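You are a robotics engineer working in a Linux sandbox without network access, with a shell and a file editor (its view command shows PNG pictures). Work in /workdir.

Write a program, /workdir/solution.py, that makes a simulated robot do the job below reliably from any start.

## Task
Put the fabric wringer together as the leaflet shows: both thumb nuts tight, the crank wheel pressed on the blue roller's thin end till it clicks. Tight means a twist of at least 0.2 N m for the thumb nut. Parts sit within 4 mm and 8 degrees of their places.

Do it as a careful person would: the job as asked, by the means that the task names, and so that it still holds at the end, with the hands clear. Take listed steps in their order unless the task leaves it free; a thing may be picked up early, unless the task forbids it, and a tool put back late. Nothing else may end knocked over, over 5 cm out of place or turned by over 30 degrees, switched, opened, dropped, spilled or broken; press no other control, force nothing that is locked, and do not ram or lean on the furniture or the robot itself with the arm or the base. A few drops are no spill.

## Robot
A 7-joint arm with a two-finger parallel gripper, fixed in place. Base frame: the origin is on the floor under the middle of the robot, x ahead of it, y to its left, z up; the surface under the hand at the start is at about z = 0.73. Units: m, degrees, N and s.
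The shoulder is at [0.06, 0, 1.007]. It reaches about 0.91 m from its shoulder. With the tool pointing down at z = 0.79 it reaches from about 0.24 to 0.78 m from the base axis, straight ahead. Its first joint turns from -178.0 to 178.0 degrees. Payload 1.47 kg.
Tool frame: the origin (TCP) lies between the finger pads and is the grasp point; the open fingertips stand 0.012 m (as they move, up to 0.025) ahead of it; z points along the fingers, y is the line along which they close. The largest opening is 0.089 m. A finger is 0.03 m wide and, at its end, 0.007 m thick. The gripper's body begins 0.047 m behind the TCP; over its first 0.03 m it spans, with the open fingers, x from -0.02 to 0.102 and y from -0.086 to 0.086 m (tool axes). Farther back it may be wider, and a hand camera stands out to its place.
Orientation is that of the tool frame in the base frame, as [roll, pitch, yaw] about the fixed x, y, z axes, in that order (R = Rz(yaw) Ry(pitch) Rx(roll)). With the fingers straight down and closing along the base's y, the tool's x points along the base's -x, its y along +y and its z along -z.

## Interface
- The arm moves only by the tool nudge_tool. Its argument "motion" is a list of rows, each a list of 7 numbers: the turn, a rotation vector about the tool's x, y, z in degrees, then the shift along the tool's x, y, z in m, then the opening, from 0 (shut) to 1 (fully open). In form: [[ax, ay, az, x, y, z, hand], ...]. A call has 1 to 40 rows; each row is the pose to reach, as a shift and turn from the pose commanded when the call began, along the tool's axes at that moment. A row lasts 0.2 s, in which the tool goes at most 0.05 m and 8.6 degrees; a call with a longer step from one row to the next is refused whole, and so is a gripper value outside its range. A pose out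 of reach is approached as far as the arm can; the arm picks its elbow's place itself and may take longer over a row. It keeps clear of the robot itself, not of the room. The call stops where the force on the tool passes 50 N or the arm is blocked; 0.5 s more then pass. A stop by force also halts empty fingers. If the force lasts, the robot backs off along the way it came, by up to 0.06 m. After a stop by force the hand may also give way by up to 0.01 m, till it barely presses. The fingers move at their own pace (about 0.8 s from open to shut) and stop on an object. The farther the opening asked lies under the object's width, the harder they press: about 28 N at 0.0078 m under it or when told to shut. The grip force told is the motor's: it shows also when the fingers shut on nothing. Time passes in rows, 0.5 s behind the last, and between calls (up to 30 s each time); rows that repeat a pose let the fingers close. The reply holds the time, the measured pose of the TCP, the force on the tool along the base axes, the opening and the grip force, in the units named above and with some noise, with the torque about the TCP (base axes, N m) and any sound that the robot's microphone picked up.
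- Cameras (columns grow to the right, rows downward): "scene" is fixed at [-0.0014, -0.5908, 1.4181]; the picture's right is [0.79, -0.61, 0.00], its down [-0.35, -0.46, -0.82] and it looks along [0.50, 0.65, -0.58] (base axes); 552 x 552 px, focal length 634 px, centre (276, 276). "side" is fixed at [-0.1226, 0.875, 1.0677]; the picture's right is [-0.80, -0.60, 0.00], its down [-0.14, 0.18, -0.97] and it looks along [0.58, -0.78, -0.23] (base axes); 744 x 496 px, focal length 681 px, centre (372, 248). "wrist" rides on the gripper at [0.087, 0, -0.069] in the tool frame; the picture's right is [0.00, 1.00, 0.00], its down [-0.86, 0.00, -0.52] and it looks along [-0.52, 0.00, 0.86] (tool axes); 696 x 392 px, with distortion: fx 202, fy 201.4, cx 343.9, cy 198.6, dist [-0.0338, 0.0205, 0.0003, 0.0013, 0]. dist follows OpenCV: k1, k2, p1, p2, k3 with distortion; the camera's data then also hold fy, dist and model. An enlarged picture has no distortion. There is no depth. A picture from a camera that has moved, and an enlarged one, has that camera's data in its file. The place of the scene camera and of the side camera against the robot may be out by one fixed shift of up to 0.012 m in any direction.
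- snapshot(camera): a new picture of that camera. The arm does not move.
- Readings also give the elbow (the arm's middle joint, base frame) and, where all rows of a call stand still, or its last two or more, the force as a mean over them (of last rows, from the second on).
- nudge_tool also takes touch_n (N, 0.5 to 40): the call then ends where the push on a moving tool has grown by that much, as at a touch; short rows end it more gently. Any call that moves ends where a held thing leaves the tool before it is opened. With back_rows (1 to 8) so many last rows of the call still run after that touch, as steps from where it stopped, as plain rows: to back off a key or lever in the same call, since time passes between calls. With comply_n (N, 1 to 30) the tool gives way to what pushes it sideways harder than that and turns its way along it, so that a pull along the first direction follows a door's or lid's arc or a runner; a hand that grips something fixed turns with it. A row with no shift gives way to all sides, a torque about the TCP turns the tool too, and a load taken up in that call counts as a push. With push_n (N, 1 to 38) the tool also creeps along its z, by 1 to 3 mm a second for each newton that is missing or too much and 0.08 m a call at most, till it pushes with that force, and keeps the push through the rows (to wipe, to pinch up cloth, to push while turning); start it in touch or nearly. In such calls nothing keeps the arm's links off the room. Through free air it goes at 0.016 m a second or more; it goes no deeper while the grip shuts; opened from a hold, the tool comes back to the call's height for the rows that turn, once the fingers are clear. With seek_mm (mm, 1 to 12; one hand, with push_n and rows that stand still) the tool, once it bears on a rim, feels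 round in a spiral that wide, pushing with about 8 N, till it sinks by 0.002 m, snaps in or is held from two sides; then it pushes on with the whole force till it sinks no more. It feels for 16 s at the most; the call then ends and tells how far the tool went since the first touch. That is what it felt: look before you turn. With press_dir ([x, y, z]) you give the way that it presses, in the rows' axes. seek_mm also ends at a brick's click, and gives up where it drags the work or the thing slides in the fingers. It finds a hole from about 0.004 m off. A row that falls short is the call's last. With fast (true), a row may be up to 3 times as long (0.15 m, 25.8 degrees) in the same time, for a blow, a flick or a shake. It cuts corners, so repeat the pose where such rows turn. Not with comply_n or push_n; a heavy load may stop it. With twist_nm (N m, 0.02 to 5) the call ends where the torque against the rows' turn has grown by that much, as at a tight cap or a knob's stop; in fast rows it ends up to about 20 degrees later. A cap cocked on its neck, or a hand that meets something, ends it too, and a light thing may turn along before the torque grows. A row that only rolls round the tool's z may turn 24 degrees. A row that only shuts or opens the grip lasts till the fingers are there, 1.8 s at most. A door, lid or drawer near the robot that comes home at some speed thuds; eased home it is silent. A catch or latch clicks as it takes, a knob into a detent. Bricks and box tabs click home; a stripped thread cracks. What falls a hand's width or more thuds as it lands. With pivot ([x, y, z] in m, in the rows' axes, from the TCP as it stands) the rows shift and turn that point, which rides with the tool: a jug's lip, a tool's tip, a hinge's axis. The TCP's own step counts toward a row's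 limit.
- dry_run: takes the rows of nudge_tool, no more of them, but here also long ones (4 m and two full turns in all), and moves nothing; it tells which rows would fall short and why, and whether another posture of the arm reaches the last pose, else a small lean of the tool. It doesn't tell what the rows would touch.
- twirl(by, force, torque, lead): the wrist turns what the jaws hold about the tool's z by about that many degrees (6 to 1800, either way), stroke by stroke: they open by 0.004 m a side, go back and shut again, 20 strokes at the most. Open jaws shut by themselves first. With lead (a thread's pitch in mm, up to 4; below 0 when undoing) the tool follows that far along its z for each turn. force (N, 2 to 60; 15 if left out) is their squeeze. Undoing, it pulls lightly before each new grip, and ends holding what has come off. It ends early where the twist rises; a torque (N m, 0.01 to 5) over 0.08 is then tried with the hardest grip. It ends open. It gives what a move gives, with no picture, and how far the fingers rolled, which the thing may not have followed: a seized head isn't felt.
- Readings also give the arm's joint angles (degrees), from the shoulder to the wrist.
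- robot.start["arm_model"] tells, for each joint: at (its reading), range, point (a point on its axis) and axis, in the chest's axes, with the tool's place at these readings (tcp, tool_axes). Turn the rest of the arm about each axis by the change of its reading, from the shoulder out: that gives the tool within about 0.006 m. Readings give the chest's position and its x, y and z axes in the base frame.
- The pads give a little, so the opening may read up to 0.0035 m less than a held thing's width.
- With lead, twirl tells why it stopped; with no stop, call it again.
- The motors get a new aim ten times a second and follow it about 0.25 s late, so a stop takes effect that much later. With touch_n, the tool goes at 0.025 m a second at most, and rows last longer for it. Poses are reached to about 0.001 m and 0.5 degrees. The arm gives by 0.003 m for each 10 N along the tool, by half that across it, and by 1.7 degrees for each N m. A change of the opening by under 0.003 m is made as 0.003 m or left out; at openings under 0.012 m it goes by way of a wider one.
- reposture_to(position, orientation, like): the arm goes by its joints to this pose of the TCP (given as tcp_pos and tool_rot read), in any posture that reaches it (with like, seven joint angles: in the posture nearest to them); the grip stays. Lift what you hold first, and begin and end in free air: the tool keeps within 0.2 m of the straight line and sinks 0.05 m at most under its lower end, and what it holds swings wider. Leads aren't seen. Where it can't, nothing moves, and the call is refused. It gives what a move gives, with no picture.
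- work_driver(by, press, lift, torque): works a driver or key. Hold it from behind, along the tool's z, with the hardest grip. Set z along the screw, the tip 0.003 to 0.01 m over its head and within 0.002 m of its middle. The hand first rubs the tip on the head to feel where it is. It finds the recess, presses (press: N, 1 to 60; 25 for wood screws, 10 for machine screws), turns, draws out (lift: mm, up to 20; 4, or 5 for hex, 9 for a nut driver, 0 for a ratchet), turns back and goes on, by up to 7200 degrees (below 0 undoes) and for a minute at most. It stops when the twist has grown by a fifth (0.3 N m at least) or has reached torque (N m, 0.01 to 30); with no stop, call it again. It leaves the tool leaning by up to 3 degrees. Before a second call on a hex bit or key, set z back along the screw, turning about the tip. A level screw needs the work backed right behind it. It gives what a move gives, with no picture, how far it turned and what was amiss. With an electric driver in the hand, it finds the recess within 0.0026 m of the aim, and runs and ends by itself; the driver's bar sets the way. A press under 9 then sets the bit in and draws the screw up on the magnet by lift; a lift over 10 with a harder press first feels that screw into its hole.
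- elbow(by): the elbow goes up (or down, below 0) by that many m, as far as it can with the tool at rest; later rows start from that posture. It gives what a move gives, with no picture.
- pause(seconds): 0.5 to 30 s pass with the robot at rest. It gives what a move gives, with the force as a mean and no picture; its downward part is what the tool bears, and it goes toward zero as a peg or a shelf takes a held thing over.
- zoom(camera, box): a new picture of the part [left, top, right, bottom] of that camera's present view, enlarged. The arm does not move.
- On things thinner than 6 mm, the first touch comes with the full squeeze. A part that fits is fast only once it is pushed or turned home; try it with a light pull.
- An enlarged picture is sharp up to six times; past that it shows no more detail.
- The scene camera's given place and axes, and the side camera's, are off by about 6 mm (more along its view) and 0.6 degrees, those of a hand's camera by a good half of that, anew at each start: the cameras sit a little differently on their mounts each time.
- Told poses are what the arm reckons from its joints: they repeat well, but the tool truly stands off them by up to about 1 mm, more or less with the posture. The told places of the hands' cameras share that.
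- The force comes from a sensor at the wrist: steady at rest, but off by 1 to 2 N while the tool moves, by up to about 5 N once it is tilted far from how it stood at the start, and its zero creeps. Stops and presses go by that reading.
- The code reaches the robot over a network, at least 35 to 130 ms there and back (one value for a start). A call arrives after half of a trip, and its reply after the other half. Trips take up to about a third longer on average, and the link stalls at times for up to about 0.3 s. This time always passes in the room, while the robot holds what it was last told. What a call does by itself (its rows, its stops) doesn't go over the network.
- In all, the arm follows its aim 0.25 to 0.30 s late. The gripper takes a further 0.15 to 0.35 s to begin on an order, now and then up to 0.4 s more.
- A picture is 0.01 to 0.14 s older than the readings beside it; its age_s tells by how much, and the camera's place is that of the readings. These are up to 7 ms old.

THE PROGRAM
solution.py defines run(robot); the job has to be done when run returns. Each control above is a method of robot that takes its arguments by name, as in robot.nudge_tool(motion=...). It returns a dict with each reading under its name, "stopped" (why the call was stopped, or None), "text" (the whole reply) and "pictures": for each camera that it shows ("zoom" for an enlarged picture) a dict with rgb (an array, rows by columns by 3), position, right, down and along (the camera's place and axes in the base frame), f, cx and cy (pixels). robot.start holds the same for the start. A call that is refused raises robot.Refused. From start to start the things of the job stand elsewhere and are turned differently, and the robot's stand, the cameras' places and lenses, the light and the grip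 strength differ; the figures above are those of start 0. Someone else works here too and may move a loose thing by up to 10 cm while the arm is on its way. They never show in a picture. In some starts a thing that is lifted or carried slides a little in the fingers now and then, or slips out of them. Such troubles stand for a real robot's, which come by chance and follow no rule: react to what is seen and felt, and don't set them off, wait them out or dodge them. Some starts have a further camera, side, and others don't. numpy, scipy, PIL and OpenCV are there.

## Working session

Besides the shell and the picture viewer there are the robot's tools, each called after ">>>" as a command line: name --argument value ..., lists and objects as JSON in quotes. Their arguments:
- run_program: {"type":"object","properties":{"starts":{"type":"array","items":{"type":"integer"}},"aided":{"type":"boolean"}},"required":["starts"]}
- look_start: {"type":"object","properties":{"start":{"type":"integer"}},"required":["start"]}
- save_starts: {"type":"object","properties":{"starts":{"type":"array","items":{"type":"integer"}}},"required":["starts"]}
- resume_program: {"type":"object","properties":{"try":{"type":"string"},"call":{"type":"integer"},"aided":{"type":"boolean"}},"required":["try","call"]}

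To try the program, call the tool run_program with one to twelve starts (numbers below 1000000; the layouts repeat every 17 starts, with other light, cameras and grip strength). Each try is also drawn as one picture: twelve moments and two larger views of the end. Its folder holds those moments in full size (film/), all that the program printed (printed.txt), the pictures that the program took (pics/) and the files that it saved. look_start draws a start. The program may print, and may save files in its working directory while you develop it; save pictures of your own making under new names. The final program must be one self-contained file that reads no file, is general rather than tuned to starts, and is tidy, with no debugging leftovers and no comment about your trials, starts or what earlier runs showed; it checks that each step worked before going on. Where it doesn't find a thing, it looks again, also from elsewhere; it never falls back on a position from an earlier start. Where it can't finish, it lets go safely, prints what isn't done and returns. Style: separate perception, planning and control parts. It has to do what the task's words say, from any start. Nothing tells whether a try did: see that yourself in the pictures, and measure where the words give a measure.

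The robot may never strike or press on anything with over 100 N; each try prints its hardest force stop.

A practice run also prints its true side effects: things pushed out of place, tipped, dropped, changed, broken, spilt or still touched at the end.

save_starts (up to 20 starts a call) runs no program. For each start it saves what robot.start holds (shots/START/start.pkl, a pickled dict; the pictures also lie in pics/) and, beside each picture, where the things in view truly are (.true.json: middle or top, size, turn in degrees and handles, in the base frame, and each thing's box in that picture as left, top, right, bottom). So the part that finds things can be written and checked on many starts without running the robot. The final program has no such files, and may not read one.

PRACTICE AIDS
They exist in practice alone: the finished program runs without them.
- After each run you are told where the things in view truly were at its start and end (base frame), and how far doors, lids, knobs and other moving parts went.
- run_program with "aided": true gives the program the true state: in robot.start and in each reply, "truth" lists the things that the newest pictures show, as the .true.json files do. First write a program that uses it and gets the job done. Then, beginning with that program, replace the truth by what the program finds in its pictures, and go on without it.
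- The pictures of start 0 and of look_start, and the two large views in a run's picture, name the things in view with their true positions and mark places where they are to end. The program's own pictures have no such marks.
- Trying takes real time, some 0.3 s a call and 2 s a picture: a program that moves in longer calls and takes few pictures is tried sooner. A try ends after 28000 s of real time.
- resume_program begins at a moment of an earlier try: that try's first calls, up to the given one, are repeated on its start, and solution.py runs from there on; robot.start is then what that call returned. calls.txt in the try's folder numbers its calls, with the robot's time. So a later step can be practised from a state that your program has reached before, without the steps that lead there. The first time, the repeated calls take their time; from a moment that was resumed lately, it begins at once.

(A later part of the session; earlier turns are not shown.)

```bash
cd /workdir && cat src/42_plan.py
```

```text
class Bench:
    """What is known to be on the table."""

    def __init__(self, height):
        self.height, self.frame, self.outward, self.limit = height, None, X, np.inf
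        self.fitted, self.loose, self.cradles, self.spots = [], [], [], []

    def place_frame(self, frame, height):
        self.height = height
        self.frame = self.on_mat(frame)
        sides = [e * frame[:3, axis] for e in ENDS for axis in (0, 1)]
        self.outward = max(sides, key=lambda side: side @ frame[:3, 3])

    def wanted(self, kind):
        """How many parts of a kind are still to be fitted."""
        return sum(s.kind is kind for s in LEAFLET) - sum(k is kind for k, _ in self.fitted)

    def lacks(self, kind):
        return sum(i.kind is kind and i.merit > 0.52 for i in self.loose) < self.wanted(kind)

    def take_in(self, found):
        """Keeps the likeliest of the known and the newly seen parts, as many as are wanted."""
        items = [i for i in sifted(self.loose + found) if i.middle @ self.outward < self.limit]
        self.loose = [item for n, item in enumerate(items)
                      if sum(i.kind is item.kind for i in items[:n]) < self.wanted(item.kind)]

    def note_layout(self):
        """Learns from the parts as laid out which way the mat runs and where it surely is."""
        long_parts = [i for i in self.loose if i.kind.patch is not None]
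        points = np.array([self.frame[:3, 3], *(i.middle for i in long_parts)])[:, :2]
        if len(points) > 3:
            across = np.append(np.linalg.eigh(np.cov(points.T))[1][:, 0], 0)
            self.outward = across * np.sign(across @ self.outward)
            self.limit = (points @ self.outward[:2]).max() + 0.07
            self.take_in([])
        for item in long_parts:
            if item.kind.cradle:
                where = pose(item.middle, turn(Z, heading(item.pose[:3, 2])))
                self.cradles.append((item.kind.cradle, self.on_mat(where)))
        places = np.array([self.frame[:3, 3], *(i.middle for i in self.loose)])
        places += 0.2 * (places.mean(axis=0) - places)
        self.spots = [self.on_mat(pose(a + s * (b - a))) for s in (0, 0.25, 0.5)
                      for a, b in itertools.permutations(places, 2)]

    def on_mat(self, where):
        return shifted(where, (self.height - where[2, 3]) * Z)

    def wringer(self):
        if self.frame is None:
            return []
        return [(FRAME.solid, self.frame), *((k.room, self.frame @ at) for k, at in self.fitted)]

    def bodies(self, without=None):
        return [*self.wringer(), *self.cradles,
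                *((i.kind.room, i.pose) for i in self.loose if i is not without)]

    def floor(self, points, item=None):
        """Height of the surface under each point.  Beside the mat it's known only at an item."""
        heights = np.full(len(points), self.height)
        if item is not None:
            outline = apply(item.pose, item.kind.skin)
            lowest = outline[:, 2].min()
            if lowest < self.height - 4 * MM:
                brink = (outline[outline[:, 2] < lowest + 1.5 * MM] @ self.outward).max()
                heights[points @ self.outward < brink - MM] = lowest
        return heights

    def gap(self, points, without=None, enough=0.03):
        """How far the points stay from all things on the table, up to a distance that is enough."""
        low, high = points.min(axis=0) - enough, points.max(axis=0) + enough
        for solid, where in self.bodies(without):
            corners = apply(where, solid.corners)
            if (corners.max(axis=0) > low).all() and (corners.min(axis=0) < high).all():
                local = apply(inverse(where), points)
                near = ((local > solid.bounds[0] - enough) & (local < solid.bounds[1] + enough)).all(1)
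                if near.any():
                    enough = min(enough, solid.distance(local[near]).min())
                    if enough <= 0:
                        break
        return enough

    def free_spots(self, item, count):
        """Roomy places on the mat, not far from an item."""
        def merit(spot):
            room = self.gap(spot[None, :3, 3] + 0.02 * Z, item, 0.07)
            from_frame = FRAME.solid.distance(apply(inverse(self.frame), [spot[:3, 3]]))[0]
            return (room + 0.3 * min(from_frame, 0.14) - 0.1 * abs(np.hypot(*spot[:2, 3]) - 0.47)
                    - 0.05 * np.linalg.norm(spot[:3, 3] - item.middle))

        chosen = []
        for spot in sorted(self.spots, key=merit, reverse=True):
            if len(chosen) < count and all(gap_between(spot, s)[0] > 0.05 for s in chosen):
                chosen.append(spot)
        return chosen


class Grip:
    """A way to hold a part, as the tool's pose in the part's frame.

    The fingers close along `closing` and point along `down`, leaning by `tilt` degrees about the
    closing line.  The point `centre` of the part lies `depth` behind their tips and `side` toward
    the hand camera.  Lengths in millimetres.
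    """

    def __init__(self, width, centre, closing, down, depth, side=0, tilt=0, cost=0.0):
        along = turn(closing, tilt) @ down
        axes = np.array([np.cross(closing, along), closing, along]).T
        self.pose = pose(np.array(centre) * MM - axes @ (side * MM, 0, fingertip(width) - depth * MM), axes)
        self.width, self.cost = width, cost


def fitting_grips(kind):
    """The grips with which a part can go into the wringer."""
    def both_ways(centre, closing, down, choices):
        return [Grip(kind.across, centre, e * closing, down, *choice) for e in ENDS for choice in choices]

    if kind is PAN:
        return both_ways((0, 0, 16), Y, -Z, [(9.5, 18)])
    if kind is BAR:
        return both_ways((0, 0, 12), Y, -Z, [(10, 0)])
    if kind in (BLUE_ROLLER, WHITE_ROLLER):
        return both_ways((0, 0, 0), Y, X, [(9, 18), (5, 18, 0, 0.3)])
    if kind is ROD:
        return both_ways((0, 0, 0), Y, X, [(7, 0), (4, 0, 0, 0.3)])
    if kind is SPRING:
        return both_ways((0, 0, 20), X, -Z, [(5, side, 0, abs(side) / 10) for side in (0, -8, 8)])
    if kind is NUT:
        return both_ways((0, 0, 15), Y, -Z, [(12, 0)])[:1]
    if kind is WHEEL:
        return both_ways((0, 0, 25), Y, -Z, [(11.6, 0, tilt, abs(abs(tilt) - 45) / 50)
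                                             for tilt in (-55, -45, -35, 35, 45)])[:5]
    depth = 6.5 if kind is BEARING else 4
    return both_ways((0, 0, 9), X, -Z, [(depth, side, 0, abs(side) / 20) for side in (0, -7, 7)]
                     + [(3, 0, tilt, 1.0) for tilt in (-15, 15)])


def shifting_grips(item, rest):
    """The best grips on a small part that keep the fingers off the table now and in a new rest."""
    kind, (down, later) = item.kind, (p[:3, :3].T @ -Z for p in (item.pose, rest))
    if not kind.round:
        jaws = [(kind.across, X), (0.030, Y)]
    else:
        tipped = [unit(np.cross(Z, d)) for d in (down, later) if abs(d[2]) < 0.97]
        jaws = [(kind.across, c) for c in tipped[:1] or [turn(Z, a) @ X for a in range(0, 180, 30)]]
    skin = kind.solid.skin(MM) / MM
    offsets = np.array(list(itertools.product(range(-20, 21), np.arange(-8, 12.1, 0.5))))
    grips = []
    for (width, axis), e, tilt in itertools.product(jaws, ENDS, TILTS):
        closing = e * axis
        if max(abs(closing @ down), abs(closing @ later)) > 0.2:
            continue
        contact = skin[skin @ closing > (skin @ closing).max() - 0.1]
        contact = contact[::1 + len(contact) // 80]
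        centre = contact.mean(axis=0) - closing * (contact @ closing).mean()
        level = unit(down - closing * (closing @ down))
        along = turn(closing, tilt) @ level
        plane = np.array([np.cross(along, closing), along])
        free = np.all([(centre + offsets @ plane) @ d + 15 * abs(plane[0] @ d) < (skin @ d).max() - 1.5
                       for d in (down, later)], axis=0)
        within = ((contact - centre) @ plane.T)[None] - offsets[:, None]
        bite = np.minimum(15 - np.abs(within[..., 0]), -within[..., 1]).clip(0, 3).mean(axis=1) / 3
        costs = np.where(free & (bite > 0.08), 0.3 / (bite + 0.01) + np.abs(offsets[:, 0]) / 30, np.inf)
        for index in {np.where(zone, costs, np.inf).argmin()
                      for zone in (True, offsets[:, 0] > 7, offsets[:, 0] < -7)}:
            if np.isfinite(costs[index]):
                side, depth = offsets[index]
                grips.append(Grip(width, centre, closing, level, depth, side, tilt,
                                  costs[index] + (tilt / 60) ** 2 / 2))
    return grips


def placings(kind, rest, spots):
    """Poses of a small part that stands in a given way on the spots, turned every way."""
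    rest = shifted(rest, -apply(rest, kind.solid.middle) * (1, 1, 0)
                   - Z * apply(rest, kind.skin)[:, 2].min())
    return [spot @ spin(Z, yaw) @ rest for spot in spots for yaw in range(0, 360, 30)]


class Plan:
    """How a part gets from where it lies to a goal: pick and put are poses of the tool."""

    def __init__(self, cost, grip, pick, opening, goal, drop):
        self.cost, self.grip, self.pick, self.opening = cost, grip, pick, opening
        self.goal, self.drop = goal, drop


class Planner:
    """Chooses grips, postures and paths that keep the hand clear of everything."""

    MARGIN = 0.018

    def __init__(self, kinematics, bench, eye):
        self.kinematics, self.bench, self.eye = kinematics, bench, eye
        self.spurned = []

    def efforts(self, tools, lift=0.06):
        """The strain of each tool pose, infinite unless the arm can also rise from it."""
        tools = np.array(tools).reshape(-1, 4, 4)
        efforts = np.full(len(tools), np.inf)
        sane = tools[:, 2, 2] < -0.25
        if sane.any():
            both = np.concatenate([tools[sane], [shifted(t, lift * Z) for t in tools[sane]]])
            efforts[sane] = self.kinematics.postures(both)[1].reshape(2, -1).max(axis=0)
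        return efforts

    def aversion(self, tool):
        """A cost for trying again at a pose of the tool at which something went wrong."""
        gaps = [gap_between(tool, other) for other in self.spurned]
        return sum(1.5 for distance, angle in gaps if distance < 0.02 and angle < 8)

    def off_floor(self, tool, width, item=None):
        points = apply(tool, hand_skin(width))
        height = points[:, 2] - self.bench.floor(points, item)
        return height.min() > 1.2 * MM and height[hand_skin(width)[:, 2] < -0.04].min() > 5 * MM

    def crowding(self, tool, opening, without, least=2 * MM):
        """A cost for how near the hand comes to other things, at a pose and just above it."""
        skin = hand_skin(opening)
        fingers, body = (apply(tool, skin[(skin[:, 2] > -0.04) == low]) for low in (True, False))
        gap = min(self.bench.gap(points + rise * Z, without, 0.012 + extra) - extra
                  for points, extra in ((fingers, 0), (body, 3 * MM)) for rise in (0, 0.02, 0.05, 0.1))
        return np.inf if gap < least else (1 - gap / 0.012) ** 2

    def hidden(self, item, tool):
        """Whether the wringer stands between the hand camera and an item."""
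        eye = apply(tool, self.eye)
        rays = item.surroundings(0) - eye
        lengths = np.linalg.norm(rays, axis=1)
        return any((solid.cast(apply(inverse(where), eye), rays @ where[:3, :3])[0] < 1 - 0.01 / lengths).any()
                   for solid, where in self.bench.wringer())

    def best_pick(self, item, grips, likenesses, without):
        """Cost, tool pose and opening of the easiest way to take an item with one of the grips."""
        picks = [(item.pose @ like @ g.pose, g.width) for like in likenesses for g in grips]
        picks = [(tool, width) for tool, width in picks
                 if tool[2, 2] < -0.45 and self.off_floor(tool, width, item)]
        efforts = self.efforts([tool for tool, _ in picks]) + [self.aversion(p[0]) for p in picks]
        if item.kind.patch is not None:
            efforts += [8 * (1 + tool[2, 2]) for tool, _ in picks]
        best = (np.inf, None, None)
        for index in np.argsort(efforts):
            tool, width = picks[index]
            for spare, narrowness in ((0.016, 0), (0.007, 0.4)):
                cost = efforts[index] + narrowness
                if cost < best[0]:
                    cost += self.crowding(tool, width + spare, without)
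                    cost += 1.5 * (item.kind in SMALL_KINDS and self.hidden(item, hovering(tool)))
                    best = min(best, (cost, tool, width + spare), key=lambda option: option[0])
        return best

    def best_put(self, item, grip, goals, drops):
        """Cost, goal and height of release of the easiest way to bring a gripped item there."""
        opening = grip.width + RELEASE
        options = []
        for goal in goals:
            for drop in drops:
                tool = shifted(goal @ grip.pose, drop * Z)
                if tool[2, 2] < -0.25 and self.off_floor(tool, grip.width):
                    crowding = self.crowding(tool, opening, item)
                    if np.isfinite(crowding):
                        cost = 0.5 * crowding + (drop - drops[0]) / 0.02 + self.aversion(tool)
                        options.append((cost, goal, drop, tool))
                        break
        if not options:
            return np.inf, None, None
        tools = [o[3] for o in options]
        costs = np.minimum(self.efforts(tools), self.efforts(tools, 0.018) + 0.7)
        costs += [o[0] for o in options]
        return costs.min(), *options[costs.argmin()][1:3]

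    def plan(self, item, grips, goals, drops=(0.0,), likenesses=(UPRIGHT,), patience=12):
        """The cheapest way to bring an item to one of the goals, or None."""
        best = None
        for grip in sorted(grips, key=lambda g: g.cost):
            if patience == 0:
                break
            if not self.off_floor(shifted(goals[0] @ grip.pose, drops[-1] * Z), grip.width):
                continue
            taking, pick, opening = self.best_pick(item, [grip], likenesses, item)
            if np.isfinite(taking):
                putting, goal, drop = self.best_put(item, grip, goals, drops)
                if np.isfinite(putting):
                    patience -= 1
                    if best is None or grip.cost + taking + putting < best.cost:
                        best = Plan(grip.cost + taking + putting, grip, pick, opening, goal, drop)
        return best

    def suits(self, item, plan):
        """Whether a plan's pick is still clear of the things around the item."""
        return np.isfinite(self.crowding(plan.pick, plan.opening, item, 1 * MM))

    def plan_fitting(self, item, step):
        """The way from where an item lies straight into the wringer, if there is one."""
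        kind = item.kind
        likenesses = [like for like in kind.likenesses
                      if kind.patch is not None or (item.pose @ like)[2, 2] > 0.95]
        return self.plan(item, fitting_grips(kind), [self.bench.frame @ s for s in step.seats],
                         step.drops, likenesses)

    def plan_shifting(self, item):
        """The way to a roomy spot: upright if possible, else lying so that it can be stood up."""
        kind, spots = item.kind, self.bench.free_spots(item, 4)
        uprights = (UPRIGHT, END_FOR_END) if kind in (SPRING, BEARING) else (UPRIGHT,)
        for rest in uprights:
            plan = self.plan(item, shifting_grips(item, rest), placings(kind, rest, spots[:2]))
            if plan:
                return plan
        down = item.pose[:3, :3].T @ -Z
        side = unit(down * (1, 1, 0)) if abs(down[2]) < 0.9 else Y
        if not kind.round:
            side = Y * (np.sign(side[1]) or 1)
        lying = pose(rotation=aligning(side, -Z))
        grips = [grip for rest in uprights for grip in shifting_grips(Item(kind, lying), rest)
                 if (rest @ grip.pose)[2, 2] < -0.45]
        goals = placings(kind, lying, spots)
        costs = np.array([self.best_pick(Item(kind, goal), grips, [UPRIGHT], item)[0]
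                          for goal in goals])
        goals = [goals[i] for i in np.argsort(costs)[:6] if np.isfinite(costs[i])]
        return self.plan(item, shifting_grips(item, lying), goals) if goals else None

    def cleared(self, tool, cloud):
        """The pose, raised till a cloud of points that rides with the tool is clear of all."""
        while True:
            points = apply(tool, cloud)
            room = min(self.bench.gap(points, None, self.MARGIN),
                       points[:, 2].min() - self.bench.height)
            if room > self.MARGIN - 0.1 * MM:
                return tool
            tool = shifted(tool, max(self.MARGIN - room, 5 * MM) * Z)

    def within_reach(self, tool, cloud):
        """The nearest pose in free air that the arm reaches: more upright, or nearer its middle."""
        outward = (tool[:3, 3] - self.kinematics.shoulder) * (1, 1, 0)
        inward = unit(outward) * np.sign(0.4 - np.linalg.norm(outward))
        lean, axis = angle_between(tool[:3, 2], -Z), np.cross(tool[:3, 2], -Z)
        righted = [pose(tool[:3, 3], turn(axis, by) @ tool[:3, :3])
                   for by in np.arange(2, min(lean, 15) + 0.1, 2)]
        for option in [tool, *righted, *(shifted(tool, by * inward) for by in np.arange(1, 20) * 0.015)]:
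            free = self.cleared(option, cloud)
            if np.isfinite(self.efforts([free], 0.015)[0]):
                return free
        return None

    def path(self, start, joints, end, end_joints, cloud):
        """Waypoints that rise over whatever lies between two poses, and turn as the joints do."""
        turned = np.abs(end_joints - joints)[4:].max()
        count = math.ceil(max(1, gap_between(start, end)[0] / 0.025, turned / 12))
        shares = np.linspace(0, 1, count + 1)
        guides = self.kinematics.forward(joints + np.outer(shares, end_joints - joints))[0]
        ends = np.array([start[:3, 3], end[:3, 3]]) - guides[[0, -1], :3, 3] * (1, 1, 0)
        poses = [pose(guide[:3, 3] * (1, 1, 0) + ends[0] + s * (ends[1] - ends[0]), guide[:3, :3])
                 for s, guide in zip(shares, guides)]
        poses[0], poses[-1] = start, end
        heights = np.array([self.cleared(p, cloud)[2, 3] for p in poses])
        heights = np.minimum(np.maximum.accumulate(heights),
                             np.maximum.accumulate(heights[::-1])[::-1])
        heights = ndimage.maximum_filter1d(heights, 3, mode="nearest")
        return [shifted(p, (h - p[2, 3]) * Z) for p, h in zip(poses, heights)] + [end]


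def hovering(pick):
    """The tool pose from which the hand has its last look at a part."""
    return shifted(pick @ pose(-0.05 * Z), 0.025 * Z)


def viewpoint(camera, point, yaw, distance, aside=15, lean=0):
    """The tool pose from which a point lies that far from the hand camera.

    aside: the angle from the fingers' direction to the point.  lean: how far the fingers point
    away from straight down, toward the camera's side.
    """
    rotation = downward(yaw) @ turn(Y, lean)
    return pose(point - rotation @ (camera.told[:3, 3] + distance * turn(Y, -aside) @ Z), rotation)


class Step:
    """One line of the leaflet: a part and its place in the frame (millimetres).

    entry: how far from its place it first meets the frame.  turns: the ways round in which it
    may go there.  drops: how far above its place it may be let go, the best first.  way: the
    direction from which it comes.
    """

    def __init__(self, kind, place, entry, turns=(UPRIGHT,), drops=(0,), way=Z):
        self.kind, self.entry, self.drops, self.way = kind, entry * MM, np.array(drops) * MM, way
        self.seats = [pose(np.array(place) * MM) @ t for t in turns]

    def outcomes(self):
        """Where the part may have come to rest: in its seat, or caught on the way there."""
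        middle = pose(self.kind.solid.middle)
        tilts = (0, 30, -30, 60, -60, 90) if self.kind is SPRING else (0,)
        return [shifted(self.seats[0] @ middle @ spin(X, tilt) @ inverse(middle), rise * self.way)
                for tilt in tilts for rise in np.arange(0, self.entry + 8 * MM, 4 * MM)]


RELEASE = 6 * MM
TILTS = (0, -15, 15, -32, 32, -45, 45, -58, 58)
ANY_WAY = [spin(Z, yaw) for yaw in range(0, 360, 30)]
LEAFLET = [
    Step(PAN, (0, 0, 13.3), 5.3),
    *(Step(BEARING, (e * 105, 0, 27.3), 106.7, drops=range(50, 80, 2)) for e in ENDS),
    Step(BLUE_ROLLER, (0, 0, 52.3), 88.7, [LYING]),
    Step(WHITE_ROLLER, (0, 0, 88.3), 52.7, [LYING]),
    *(Step(BLOCK, (e * 105, 0, 95.3), 38.7, drops=(0, 2, 4, 8)) for e in ENDS),
    *(Step(SPRING, (e * 105, 0, 113.3), 20.7, drops=(4.5,)) for e in ENDS),
    Step(BAR, (0, 0, 134), 26),
    *(Step(NUT, (e * 105, e * 17.5, 146), 14, ANY_WAY) for e in ENDS),
    *(Step(ROD, (0, e * 45.5, 70.5), 11,
           [pose(e * np.clip(20 - lean, 0, 8) / 2 * MM * Y) @ spin(X, -e * lean) @ LYING
            for lean in (40, 35, 30, 25, 20, 15, 13.5, 12, 9, 3)], range(0, 80, 2)) for e in ENDS),
    Step(WHEEL, (120.5, 0, 52.3), 17, [LYING @ way for way in ANY_WAY], way=X),
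]
```

```bash
cd /workdir && cat src/50_arm.py src/52_move.py src/60_scout.py
```

```text
# ======================================================================================
# Control
# ======================================================================================

class Setback(Exception):
    """A step went wrong in a way that a fresh look and another try may mend."""


class Arm:
    """Moves the tool by poses in the base frame and keeps the latest readings."""

    GIVE = 0.3 * MM

    def __init__(self, robot):
        self.robot, self.sounds = robot, []
        self._read(robot.start)
        self.aim = self.tool
        self.opening = self.width

    def _read(self, reply):
        rotation = Rotation.from_euler("xyz", reply["tool_rot"], degrees=True).as_matrix()
        self.tool = pose(reply["tcp_pos"], rotation)
        self.joints = np.array(reply["joint angles"])
        self.force = np.array(reply.get("mean force") or reply["ft_force"])
        self.torque = np.array(reply["wrist_torque"])
        self.width = reply["grip_width"]
        self.text = reply["text"]
        self.sounds += [line for line in self.text.splitlines() if line.startswith("heard")]

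    def _rows(self, poses):
        hand = min(1.0, self.opening / FULL_OPENING)
        steps = [inverse(self.aim) @ p for p in poses]
        return [[*rotation_vector(s[:3, :3]).tolist(), *s[:3, 3].tolist(), hand] for s in steps]

    def _track(self, expected):
        """Keeps the commanded pose in step with the measured one, past the arm's small scatter."""
        shift = self.tool[:3, 3] - expected[:3, 3]
        lean = rotation_vector(self.tool[:3, :3] @ expected[:3, :3].T)
        slack = 0.8 * MM + 0.3 * MM * np.linalg.norm(self.force)
        shift -= np.clip(shift, -slack, slack)
        lean -= np.clip(lean, -0.5, 0.5)
        self.aim = pose(expected[:3, 3] + shift, turn(lean, np.linalg.norm(lean)) @ expected[:3, :3])

    def follow(self, waypoints, stride=0.04, swing=8.0, hold=0, **options):
        """Goes through the poses.  Returns None, or why it stopped: touch, lost or blocked."""
        poses = between([self.aim, *waypoints], stride, swing)[1:]
        poses += poses[-1:] * hold
        while poses:
            count = 1
            while count < min(40, len(poses)) and gap_between(self.aim, poses[count])[1] < 165:
                count += 1
            batch, poses = poses[:count], poses[count:]
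            reply = self.robot.nudge_tool(motion=self._rows(batch), **options)
            self._read(reply)
            why = reply["stopped"] or ""
            if "as much as was asked" in why:
                self._track(self._nearest_on([self.aim, *batch]))
                return "touch"
            if why or "out of reach" in self.text:
                self.aim = self.tool
                return "lost" if "left the tool" in why else "blocked"
            self._track(batch[-1])
        return None

    def _nearest_on(self, poses):
        fine = between(poses, 0.2 * MM, 0.3)
        places = np.array([p[:3, 3] + 0.03 * p[:3, 0] for p in fine])
        here = self.tool[:3, 3] + 0.03 * self.tool[:3, 0]
        return fine[np.linalg.norm(places - here, axis=1).argmin()]

    def move(self, *waypoints, **options):
        """A move through free air, which nothing ought to stop."""
        why = self.follow(waypoints, **options)
        if why:
            raise Setback({"lost": "the part left the fingers", "touch": "the hand met something",
                           "blocked": "the arm stopped short"}[why])

    def feel(self, target, newtons, stride=0.005):
        """A slow move that ends at a touch.  Returns whether it touched."""
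        why = self.follow([target], stride=stride, touch_n=newtons)
        if why == "lost":
            raise Setback("the part left the fingers")
        return why is not None

    def push(self, direction, newtons):
        """Presses on for a moment with a steady force, and gives way to the sides."""
        before = self.force
        reply = self.robot.nudge_tool(motion=self._rows([self.aim] * 4), push_n=newtons, comply_n=1,
                                      press_dir=(direction @ self.aim[:3, :3]).tolist())
        self._read(reply)
        if "left the tool" in (reply["stopped"] or ""):
            raise Setback("the part left the fingers")
        pressing = max(0, (before - self.force) @ direction)
        self.aim = shifted(self.tool, self.GIVE * pressing * direction)

    def set_opening(self, opening):
        self.opening = max(0.0, opening)
        self.follow([self.aim])

    def reaches(self, waypoints):
        """Whether the arm, from its present posture, gets through the poses."""
        stride, swing = 0.05, 12.0
        while len(poses := between([self.aim, *waypoints], stride, swing)[1:]) > 40:
            stride, swing, waypoints = stride * 1.3, swing * 1.3, waypoints[::-2][::-1]
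        return "every row is in reach" in self.robot.dry_run(motion=self._rows(poses))["text"]

    def reposture(self, target, joints):
        angles = Rotation.from_matrix(target[:3, :3]).as_euler("xyz", degrees=True)
        try:
            reply = self.robot.reposture_to(position=target[:3, 3].tolist(),
                                            orientation=angles.tolist(), like=joints.tolist())
        except self.robot.Refused as refusal:
            raise Setback(f"the arm can't change its posture: {refusal}") from None
        self._read(reply)
        self._track(target)
        if reply["stopped"]:
            self.aim = self.tool
            raise Setback(reply["stopped"])

    def rest(self):
        """Stands still for a moment, for a steady reading of the force."""
        self._read(self.robot.pause(seconds=0.5))

    def twirl(self, degrees, lead, torque):
        """Screws on what is between the fingers.  Returns whether the torque was reached."""
        reply = self.robot.twirl(by=degrees, lead=lead, torque=torque)
        self._read(reply)
        self.aim, self.opening = self.tool, self.width
        return "rose to the torque" in (reply["stopped"] or "")


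class Hand:
    """Takes the hand, and the part in it, through free air and up to things."""

    def __init__(self, arm, planner):
        self.arm, self.planner = arm, planner
        self.load = None

    def body(self):
        return hand_solid(round(self.arm.width, 4)), self.arm.tool

    def bodies(self):
        """The hand and its load, as things that hide others."""
        loads = [(self.load.kind.room, self.arm.tool @ self.load.pose)] if self.load else []
        return [self.body(), *loads]

    def cloud(self):
        """Points on the hand and its load, in the tool frame."""
        points = hand_skin(round(max(self.arm.width, self.arm.opening), 3))
        if self.load:
            points = np.vstack([points, apply(self.load.pose, self.load.kind.skin)])
        return points

    def move(self, *waypoints, stride=0.04):
        self.arm.move(*waypoints, stride=min(stride, 0.03) if self.load else stride, hold=1)
        if self.load and self.arm.width < self.load.kind.across / 2:
            raise Setback("the part left the fingers")

    def free_pose(self, tool):
        """The nearest pose that is clear of all things and within reach."""
        free = self.planner.within_reach(tool, self.cloud())
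        if free is None:
            raise Setback("a place is out of reach")
        return free

    def _path(self, end):
        joints, strain = self.planner.kinematics.postures([end])
        if not np.isfinite(strain[0]):
            raise Setback("a place is out of reach")
        return self.planner.path(self.arm.aim, self.arm.joints, end, joints[0], self.cloud())

    def aloft(self, tool):
        """The same turn of the tool, high up where the arm can swing freely."""
        shoulder = self.planner.kinematics.shoulder
        outward = unit((tool[:3, 3] - shoulder) * (1, 1, 0))
        wrist = shoulder * (1, 1, 0) + 0.42 * outward + (self.planner.bench.height + 0.32) * Z
        return pose(wrist + 0.15 * tool[:3, 2] * (1, 1, 0), tool[:3, :3])

    def swing(self, end):
        """Goes by the arm's joints, from high up, to a pose that is high up too."""
        joints, strain = self.planner.kinematics.postures([end])
        if not np.isfinite(strain[0]):
            raise Setback("a place is out of reach")
        self.arm.reposture(end, joints[0])

    def travel(self, end):
        """Goes to a pose over everything between; changes the arm's posture if it has to."""
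        path = self._path(end)
        if not self.arm.reaches(path):
            self.rise()
            self.arm.follow([shifted(self.aloft(self.arm.aim), -0.1 * Z), self.aloft(self.arm.aim)])
            self.swing(self.aloft(end))
            path = self._path(end)
        self.move(*path)

    def rise(self):
        """Goes up till it is clear of all things."""
        above = self.planner.cleared(self.arm.aim, self.cloud())
        if above[2, 3] > self.arm.aim[2, 3]:
            free = self.planner.within_reach(self.arm.aim, self.cloud())
            straight = free is None or np.hypot(*(free - above)[:2, 3]) > MM
            self.arm.follow([above if straight else free], stride=0.02)

    def let_go(self):
        """Opens the fingers a little and draws them back."""
        self.load = None
        self.arm.set_opening(self.arm.width + RELEASE + 0.5 * MM)
        self.arm.follow([self.arm.aim @ pose(-0.02 * Z)], stride=0.007)
        self.rise()

    def pick(self, item, plan):
        """From just above: lowers the fingers round a part, closes them and lifts it."""
        above = shifted(plan.pick, 0.03 * Z)
        if gap_between(self.arm.aim, above)[1] > 10:
            self.travel(self.free_pose(hovering(plan.pick)))
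        self.move(shifted(above, max(0, self.arm.aim[2, 3] - above[2, 3]) * Z), above)
        self.arm.feel(plan.pick, 4)
        if self.arm.tool[2, 3] > plan.pick[2, 3] + 2.5 * MM:
            raise Setback("the fingers met something on the way down")
        self.arm.set_opening(0)
        if not -4 * MM < self.arm.width - plan.grip.width < 2 * MM:
            self.arm.set_opening(plan.opening)
            raise Setback("the fingers didn't close on the part")
        missed = apply(inverse(self.arm.tool), plan.pick[:3, 3]) * (1, 0, 1)
        self.load = Item(item.kind, shifted(inverse(plan.grip.pose), missed))
        self.planner.bench.loose.remove(item)
        self.move(shifted(self.arm.aim, 0.02 * Z), stride=0.007)


# ======================================================================================
# The job
# ======================================================================================

TABLE_HEIGHT = 0.73


class Scout:
    """Takes the hand camera to where things can be seen, and keeps the bench up to date."""

    def __init__(self, hand, camera):
        self.hand, self.arm, self.camera = hand, hand.arm, camera
        self.planner, self.bench = hand.planner, hand.planner.bench
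        self.shoulder = self.planner.kinematics.shoulder
        self.doubted = []

    def look(self, points):
        return self.camera.look(self.arm.tool, points)

    def look_around(self, centre, radius):
        return self.look(centre + radius * np.array([X, Y, -X, -Y]) @ self.arm.tool[:3, :3].T)

    def on_bench(self, azimuth, radius):
        """The point of the mat's plane at that azimuth and distance from the shoulder."""
        return self.shoulder * (1, 1, 0) + radius * turn(Z, azimuth) @ X + self.bench.height * Z

    def stand(self, point, yaw, distance, aside=15, lean=0):
        tool = viewpoint(self.camera, point, yaw, distance, aside, lean)
        self.hand.travel(self.hand.free_pose(tool))

    def screens(self, without=None):
        """All that may hide a part from the hand camera."""
        return [*self.hand.bodies(), *self.bench.wringer(),
                *(item.body for item in self.bench.loose if item is not without)]

    # The frame

    def frame_near(self, centre, span):
        """The frame's pose, if it shows around a point from where the hand stands."""
        centre = centre * (1, 1, 0) + self.bench.height * Z
        view = self.look_around(centre + 0.05 * Z, span / 2)
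        found = find(view, [FRAME], centre, span + 0.1, self.hand.bodies())
        return found[0].pose if found else None

    def find_frame(self):
        """Looks over the table from high up till it has seen the frame."""
        first = heading(self.arm.tool[:3, 3] - self.shoulder)
        for azimuth in np.clip(first + np.array([0, 45, -45, 90, -90]), -130, 130):
            centre = self.on_bench(azimuth, 0.45)
            self.hand.swing(viewpoint(self.camera, centre, azimuth, 0.46, 20, 15))
            view = self.look_around(centre, 1.0)
            for spot in colour_spots(view, FRAME, view.colours["green"], centre, 1.4)[:2]:
                self.stand(spot, heading(spot - self.shoulder), 0.37, 20, 15)
                frame = self.frame_near(spot, 0.4)
                if frame is not None:
                    return frame
        raise Setback("the frame is nowhere to be seen")

    def calibrate(self, frame):
        """Looks at the frame from three sides, to learn the camera's mount and the frame's pose."""
        across = heading(frame[:3, 1] * np.sign(frame[:3, 1] @ (frame[:3, 3] - self.shoulder)))
        looks = []
        for yaw in (across + 75, across, across - 75):
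            self.stand(frame[:3, 3], yaw, 0.34, 12)
            view = self.look(Item(FRAME, frame).surroundings(0.02))
            looks.append((view, self.hand.body()))
        frame = self.camera.calibrate(looks, frame)
        if frame is None:
            raise Setback("the frame doesn't show as expected")
        self.bench.place_frame(frame, frame[2, 3])

    def touch_base(self):
        """Feels for the frame's base plate, which tells the height that the pictures leave open."""
        frame = self.bench.frame
        across = heading(frame[:3, 1] * np.sign(frame[:3, 1] @ (frame[:3, 3] - self.shoulder)))
        touch = pose(apply(frame, (BASE_PLATE[5] * MM + fingertip(0.02)) * Z), downward(across))
        self.arm.opening = 0.02
        self.hand.travel(shifted(touch, 0.18 * Z))
        self.hand.move(shifted(touch, 0.025 * Z))
        if not self.arm.feel(shifted(touch, -0.02 * Z), 3, 0.003):
            raise Setback("the frame isn't where it was seen")
        error = self.arm.tool[2, 3] - touch[2, 3]
        self.hand.move(shifted(touch, 0.18 * Z))
        self.camera.lower(-error)
        self.bench.place_frame(frame, frame[2, 3] + error)

    def track_frame(self, view):
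        """Measures the frame's pose anew.  Returns whether it is still about where it was."""
        screens = [*self.hand.bodies(), *self.bench.wringer()[1:]]
        seen = Item(FRAME, self.bench.on_mat(self.bench.frame))
        for reach in (4 * MM, 2 * MM):
            seen = refine(seen, [view], (4, 4, 1, 0, 0, 1.5), reach, [screens])
        if seen.merit > 0.5:
            self.bench.frame = seen.pose
        return seen.merit > 0.5

    def refind_frame(self):
        """Looks for a frame that has been moved, from one side after another."""
        centre = self.bench.frame[:3, 3]
        for yaw in heading(centre - self.shoulder) + np.array([0, 60, -60]):
            self.stand(centre, yaw, 0.38, 15, 10)
            frame = self.frame_near(centre, 0.5)
            if frame is not None:
                self.bench.frame = frame
                if self.track_frame(self.look(Item(FRAME, frame).surroundings(0.01))):
                    return
        raise Setback("the frame is nowhere to be seen")

    # The loose parts

    def note(self, view, kinds, centre, span):
        """Adds the parts that a view shows to those that are known."""
        for group in ([k for k in kinds if k in LONG_KINDS], [k for k in kinds if k is WHEEL],
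                      [k for k in kinds if k in SMALL_KINDS and k is not WHEEL]):
            known = [*self.hand.bodies(), *self.bench.wringer(),
                     *(i.body for i in self.bench.loose
                       if i.merit > 0.55 and i.kind.solid.radius > 0.035 and i.kind not in group)]
            found = find(view, group, centre, span, known) if group else []
            for item in found:
                if any(item.kind is d.kind and item.clashes(d) for d in self.doubted):
                    item.merit = min(item.merit, 0.41)
            self.bench.take_in(found)

    def survey(self, kinds, least=0, first=None):
        """Looks down from one station after another till enough parts of these kinds are known."""
        frame, outward = self.bench.frame[:3, 3], self.bench.outward
        stations = [frame + out * outward + aside * np.cross(Z, outward) for out, aside in SURVEY]
        for count, centre in enumerate(stations if first is None else [first, *stations]):
            if count >= least and not any(self.bench.lacks(kind) for kind in kinds):
                return
            yaw = heading(outward + unit((centre - self.shoulder) * (1, 1, 0)) / 2)
            self.stand(centre, yaw, 0.42, 15, 15)
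            self.note(self.look_around(centre, 0.22), kinds, centre, 0.8)

    def confirm(self, item):
        """Measures a loose part from close by; forgets it if it isn't there."""
        kind, centre = item.kind, self.bench.on_mat(pose(item.middle))[:3, 3]
        view, screens = self.look(item.surroundings(0.025)), self.screens(item)
        kinds = [k for k in SMALL_KINDS if k.colour == kind.colour] if kind in SMALL_KINDS else [kind]
        found = find(view, kinds, centre, 2 * kind.solid.radius + 0.06, screens, [item])
        found = [i for i in found if np.linalg.norm(i.middle - item.middle) < 0.03 and i.merit > 0.5]
        if not found or found[0].kind is not kind:
            self.bench.loose.remove(item)
            self.doubted.append(item)
            self.bench.take_in(found[:1])
            raise Setback("it isn't where it was seen")
        seen = found[0]
        if kind in SMALL_KINDS:
            seen = settled(seen, view, self.bench.height, screens)
        item.pose, item.merit = seen.nearest_likeness(item.pose), max(seen.merit, 0.9)
        for other in self.bench.loose:
            if other is not item and view.shows(view.project(other.surroundings(0))).all():
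                again = refine(other, [view], (2, 2, 0.5, 0, 0, 4), 3 * MM, [self.screens(other)])
                if again.merit > 0.6 and again.share > 0.7:
                    other.pose = again.pose

    def vantages(self, item):
        """Tool poses from which much of a part in or by the wringer shows, the best first."""
        cloud, here, options = self.hand.cloud(), heading(self.arm.tool[:3, 0]), []
        middle = self.bench.frame[:3, 3] * (1, 1, 0) + item.middle * Z
        for turned, inward in itertools.product((0, 90, -90, 180), (0, 0.7)):
            point = item.middle + inward * (middle - item.middle)
            tool = self.planner.cleared(viewpoint(self.camera, point, here + turned, 0.22), cloud)
            share = Sighting.of(self.camera.at(tool), *item.body, screens=self.bench.wringer()).share
            options.append((abs(turned) / 300 - 2 * share, tool))
        costs = self.planner.efforts([o[1] for o in options], 0.02) / 4 + [o[0] for o in options]
        return [options[i][1] for i in np.argsort(costs) if np.isfinite(costs[i])]

    def sight_fitted(self, step):
        """The part of a step as it shows at or near its seat, or None."""
        found = []
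        for tool in self.vantages(Item(step.kind, self.bench.frame @ step.seats[0]))[:3]:
            self.hand.travel(tool)
            view = self.look(Item(step.kind, self.bench.frame @ step.seats[0]).surroundings(0.04))
            if not self.track_frame(view):
                continue
            screens = [*self.hand.bodies(), *self.bench.wringer()]
            seated, *amiss = [recognise(Item(step.kind, self.bench.frame @ at), view, screens)
                              for at in step.outcomes()]
            seated.merit += 0.12
            if seated.merit > max(0.72, *(item.merit for item in amiss)):
                return seated
            found += [seated, *amiss]
        return max((item for item in found if item.merit > 0.55), key=lambda i: i.merit, default=None)


SURVEY = [(-0.06, -0.27), (-0.08, 0), (-0.06, 0.27), (0.05, 0.15), (0.05, -0.15), (-0.22, -0.15),
          (-0.22, 0.15), (-0.05, 0.5), (-0.05, -0.5)]
```

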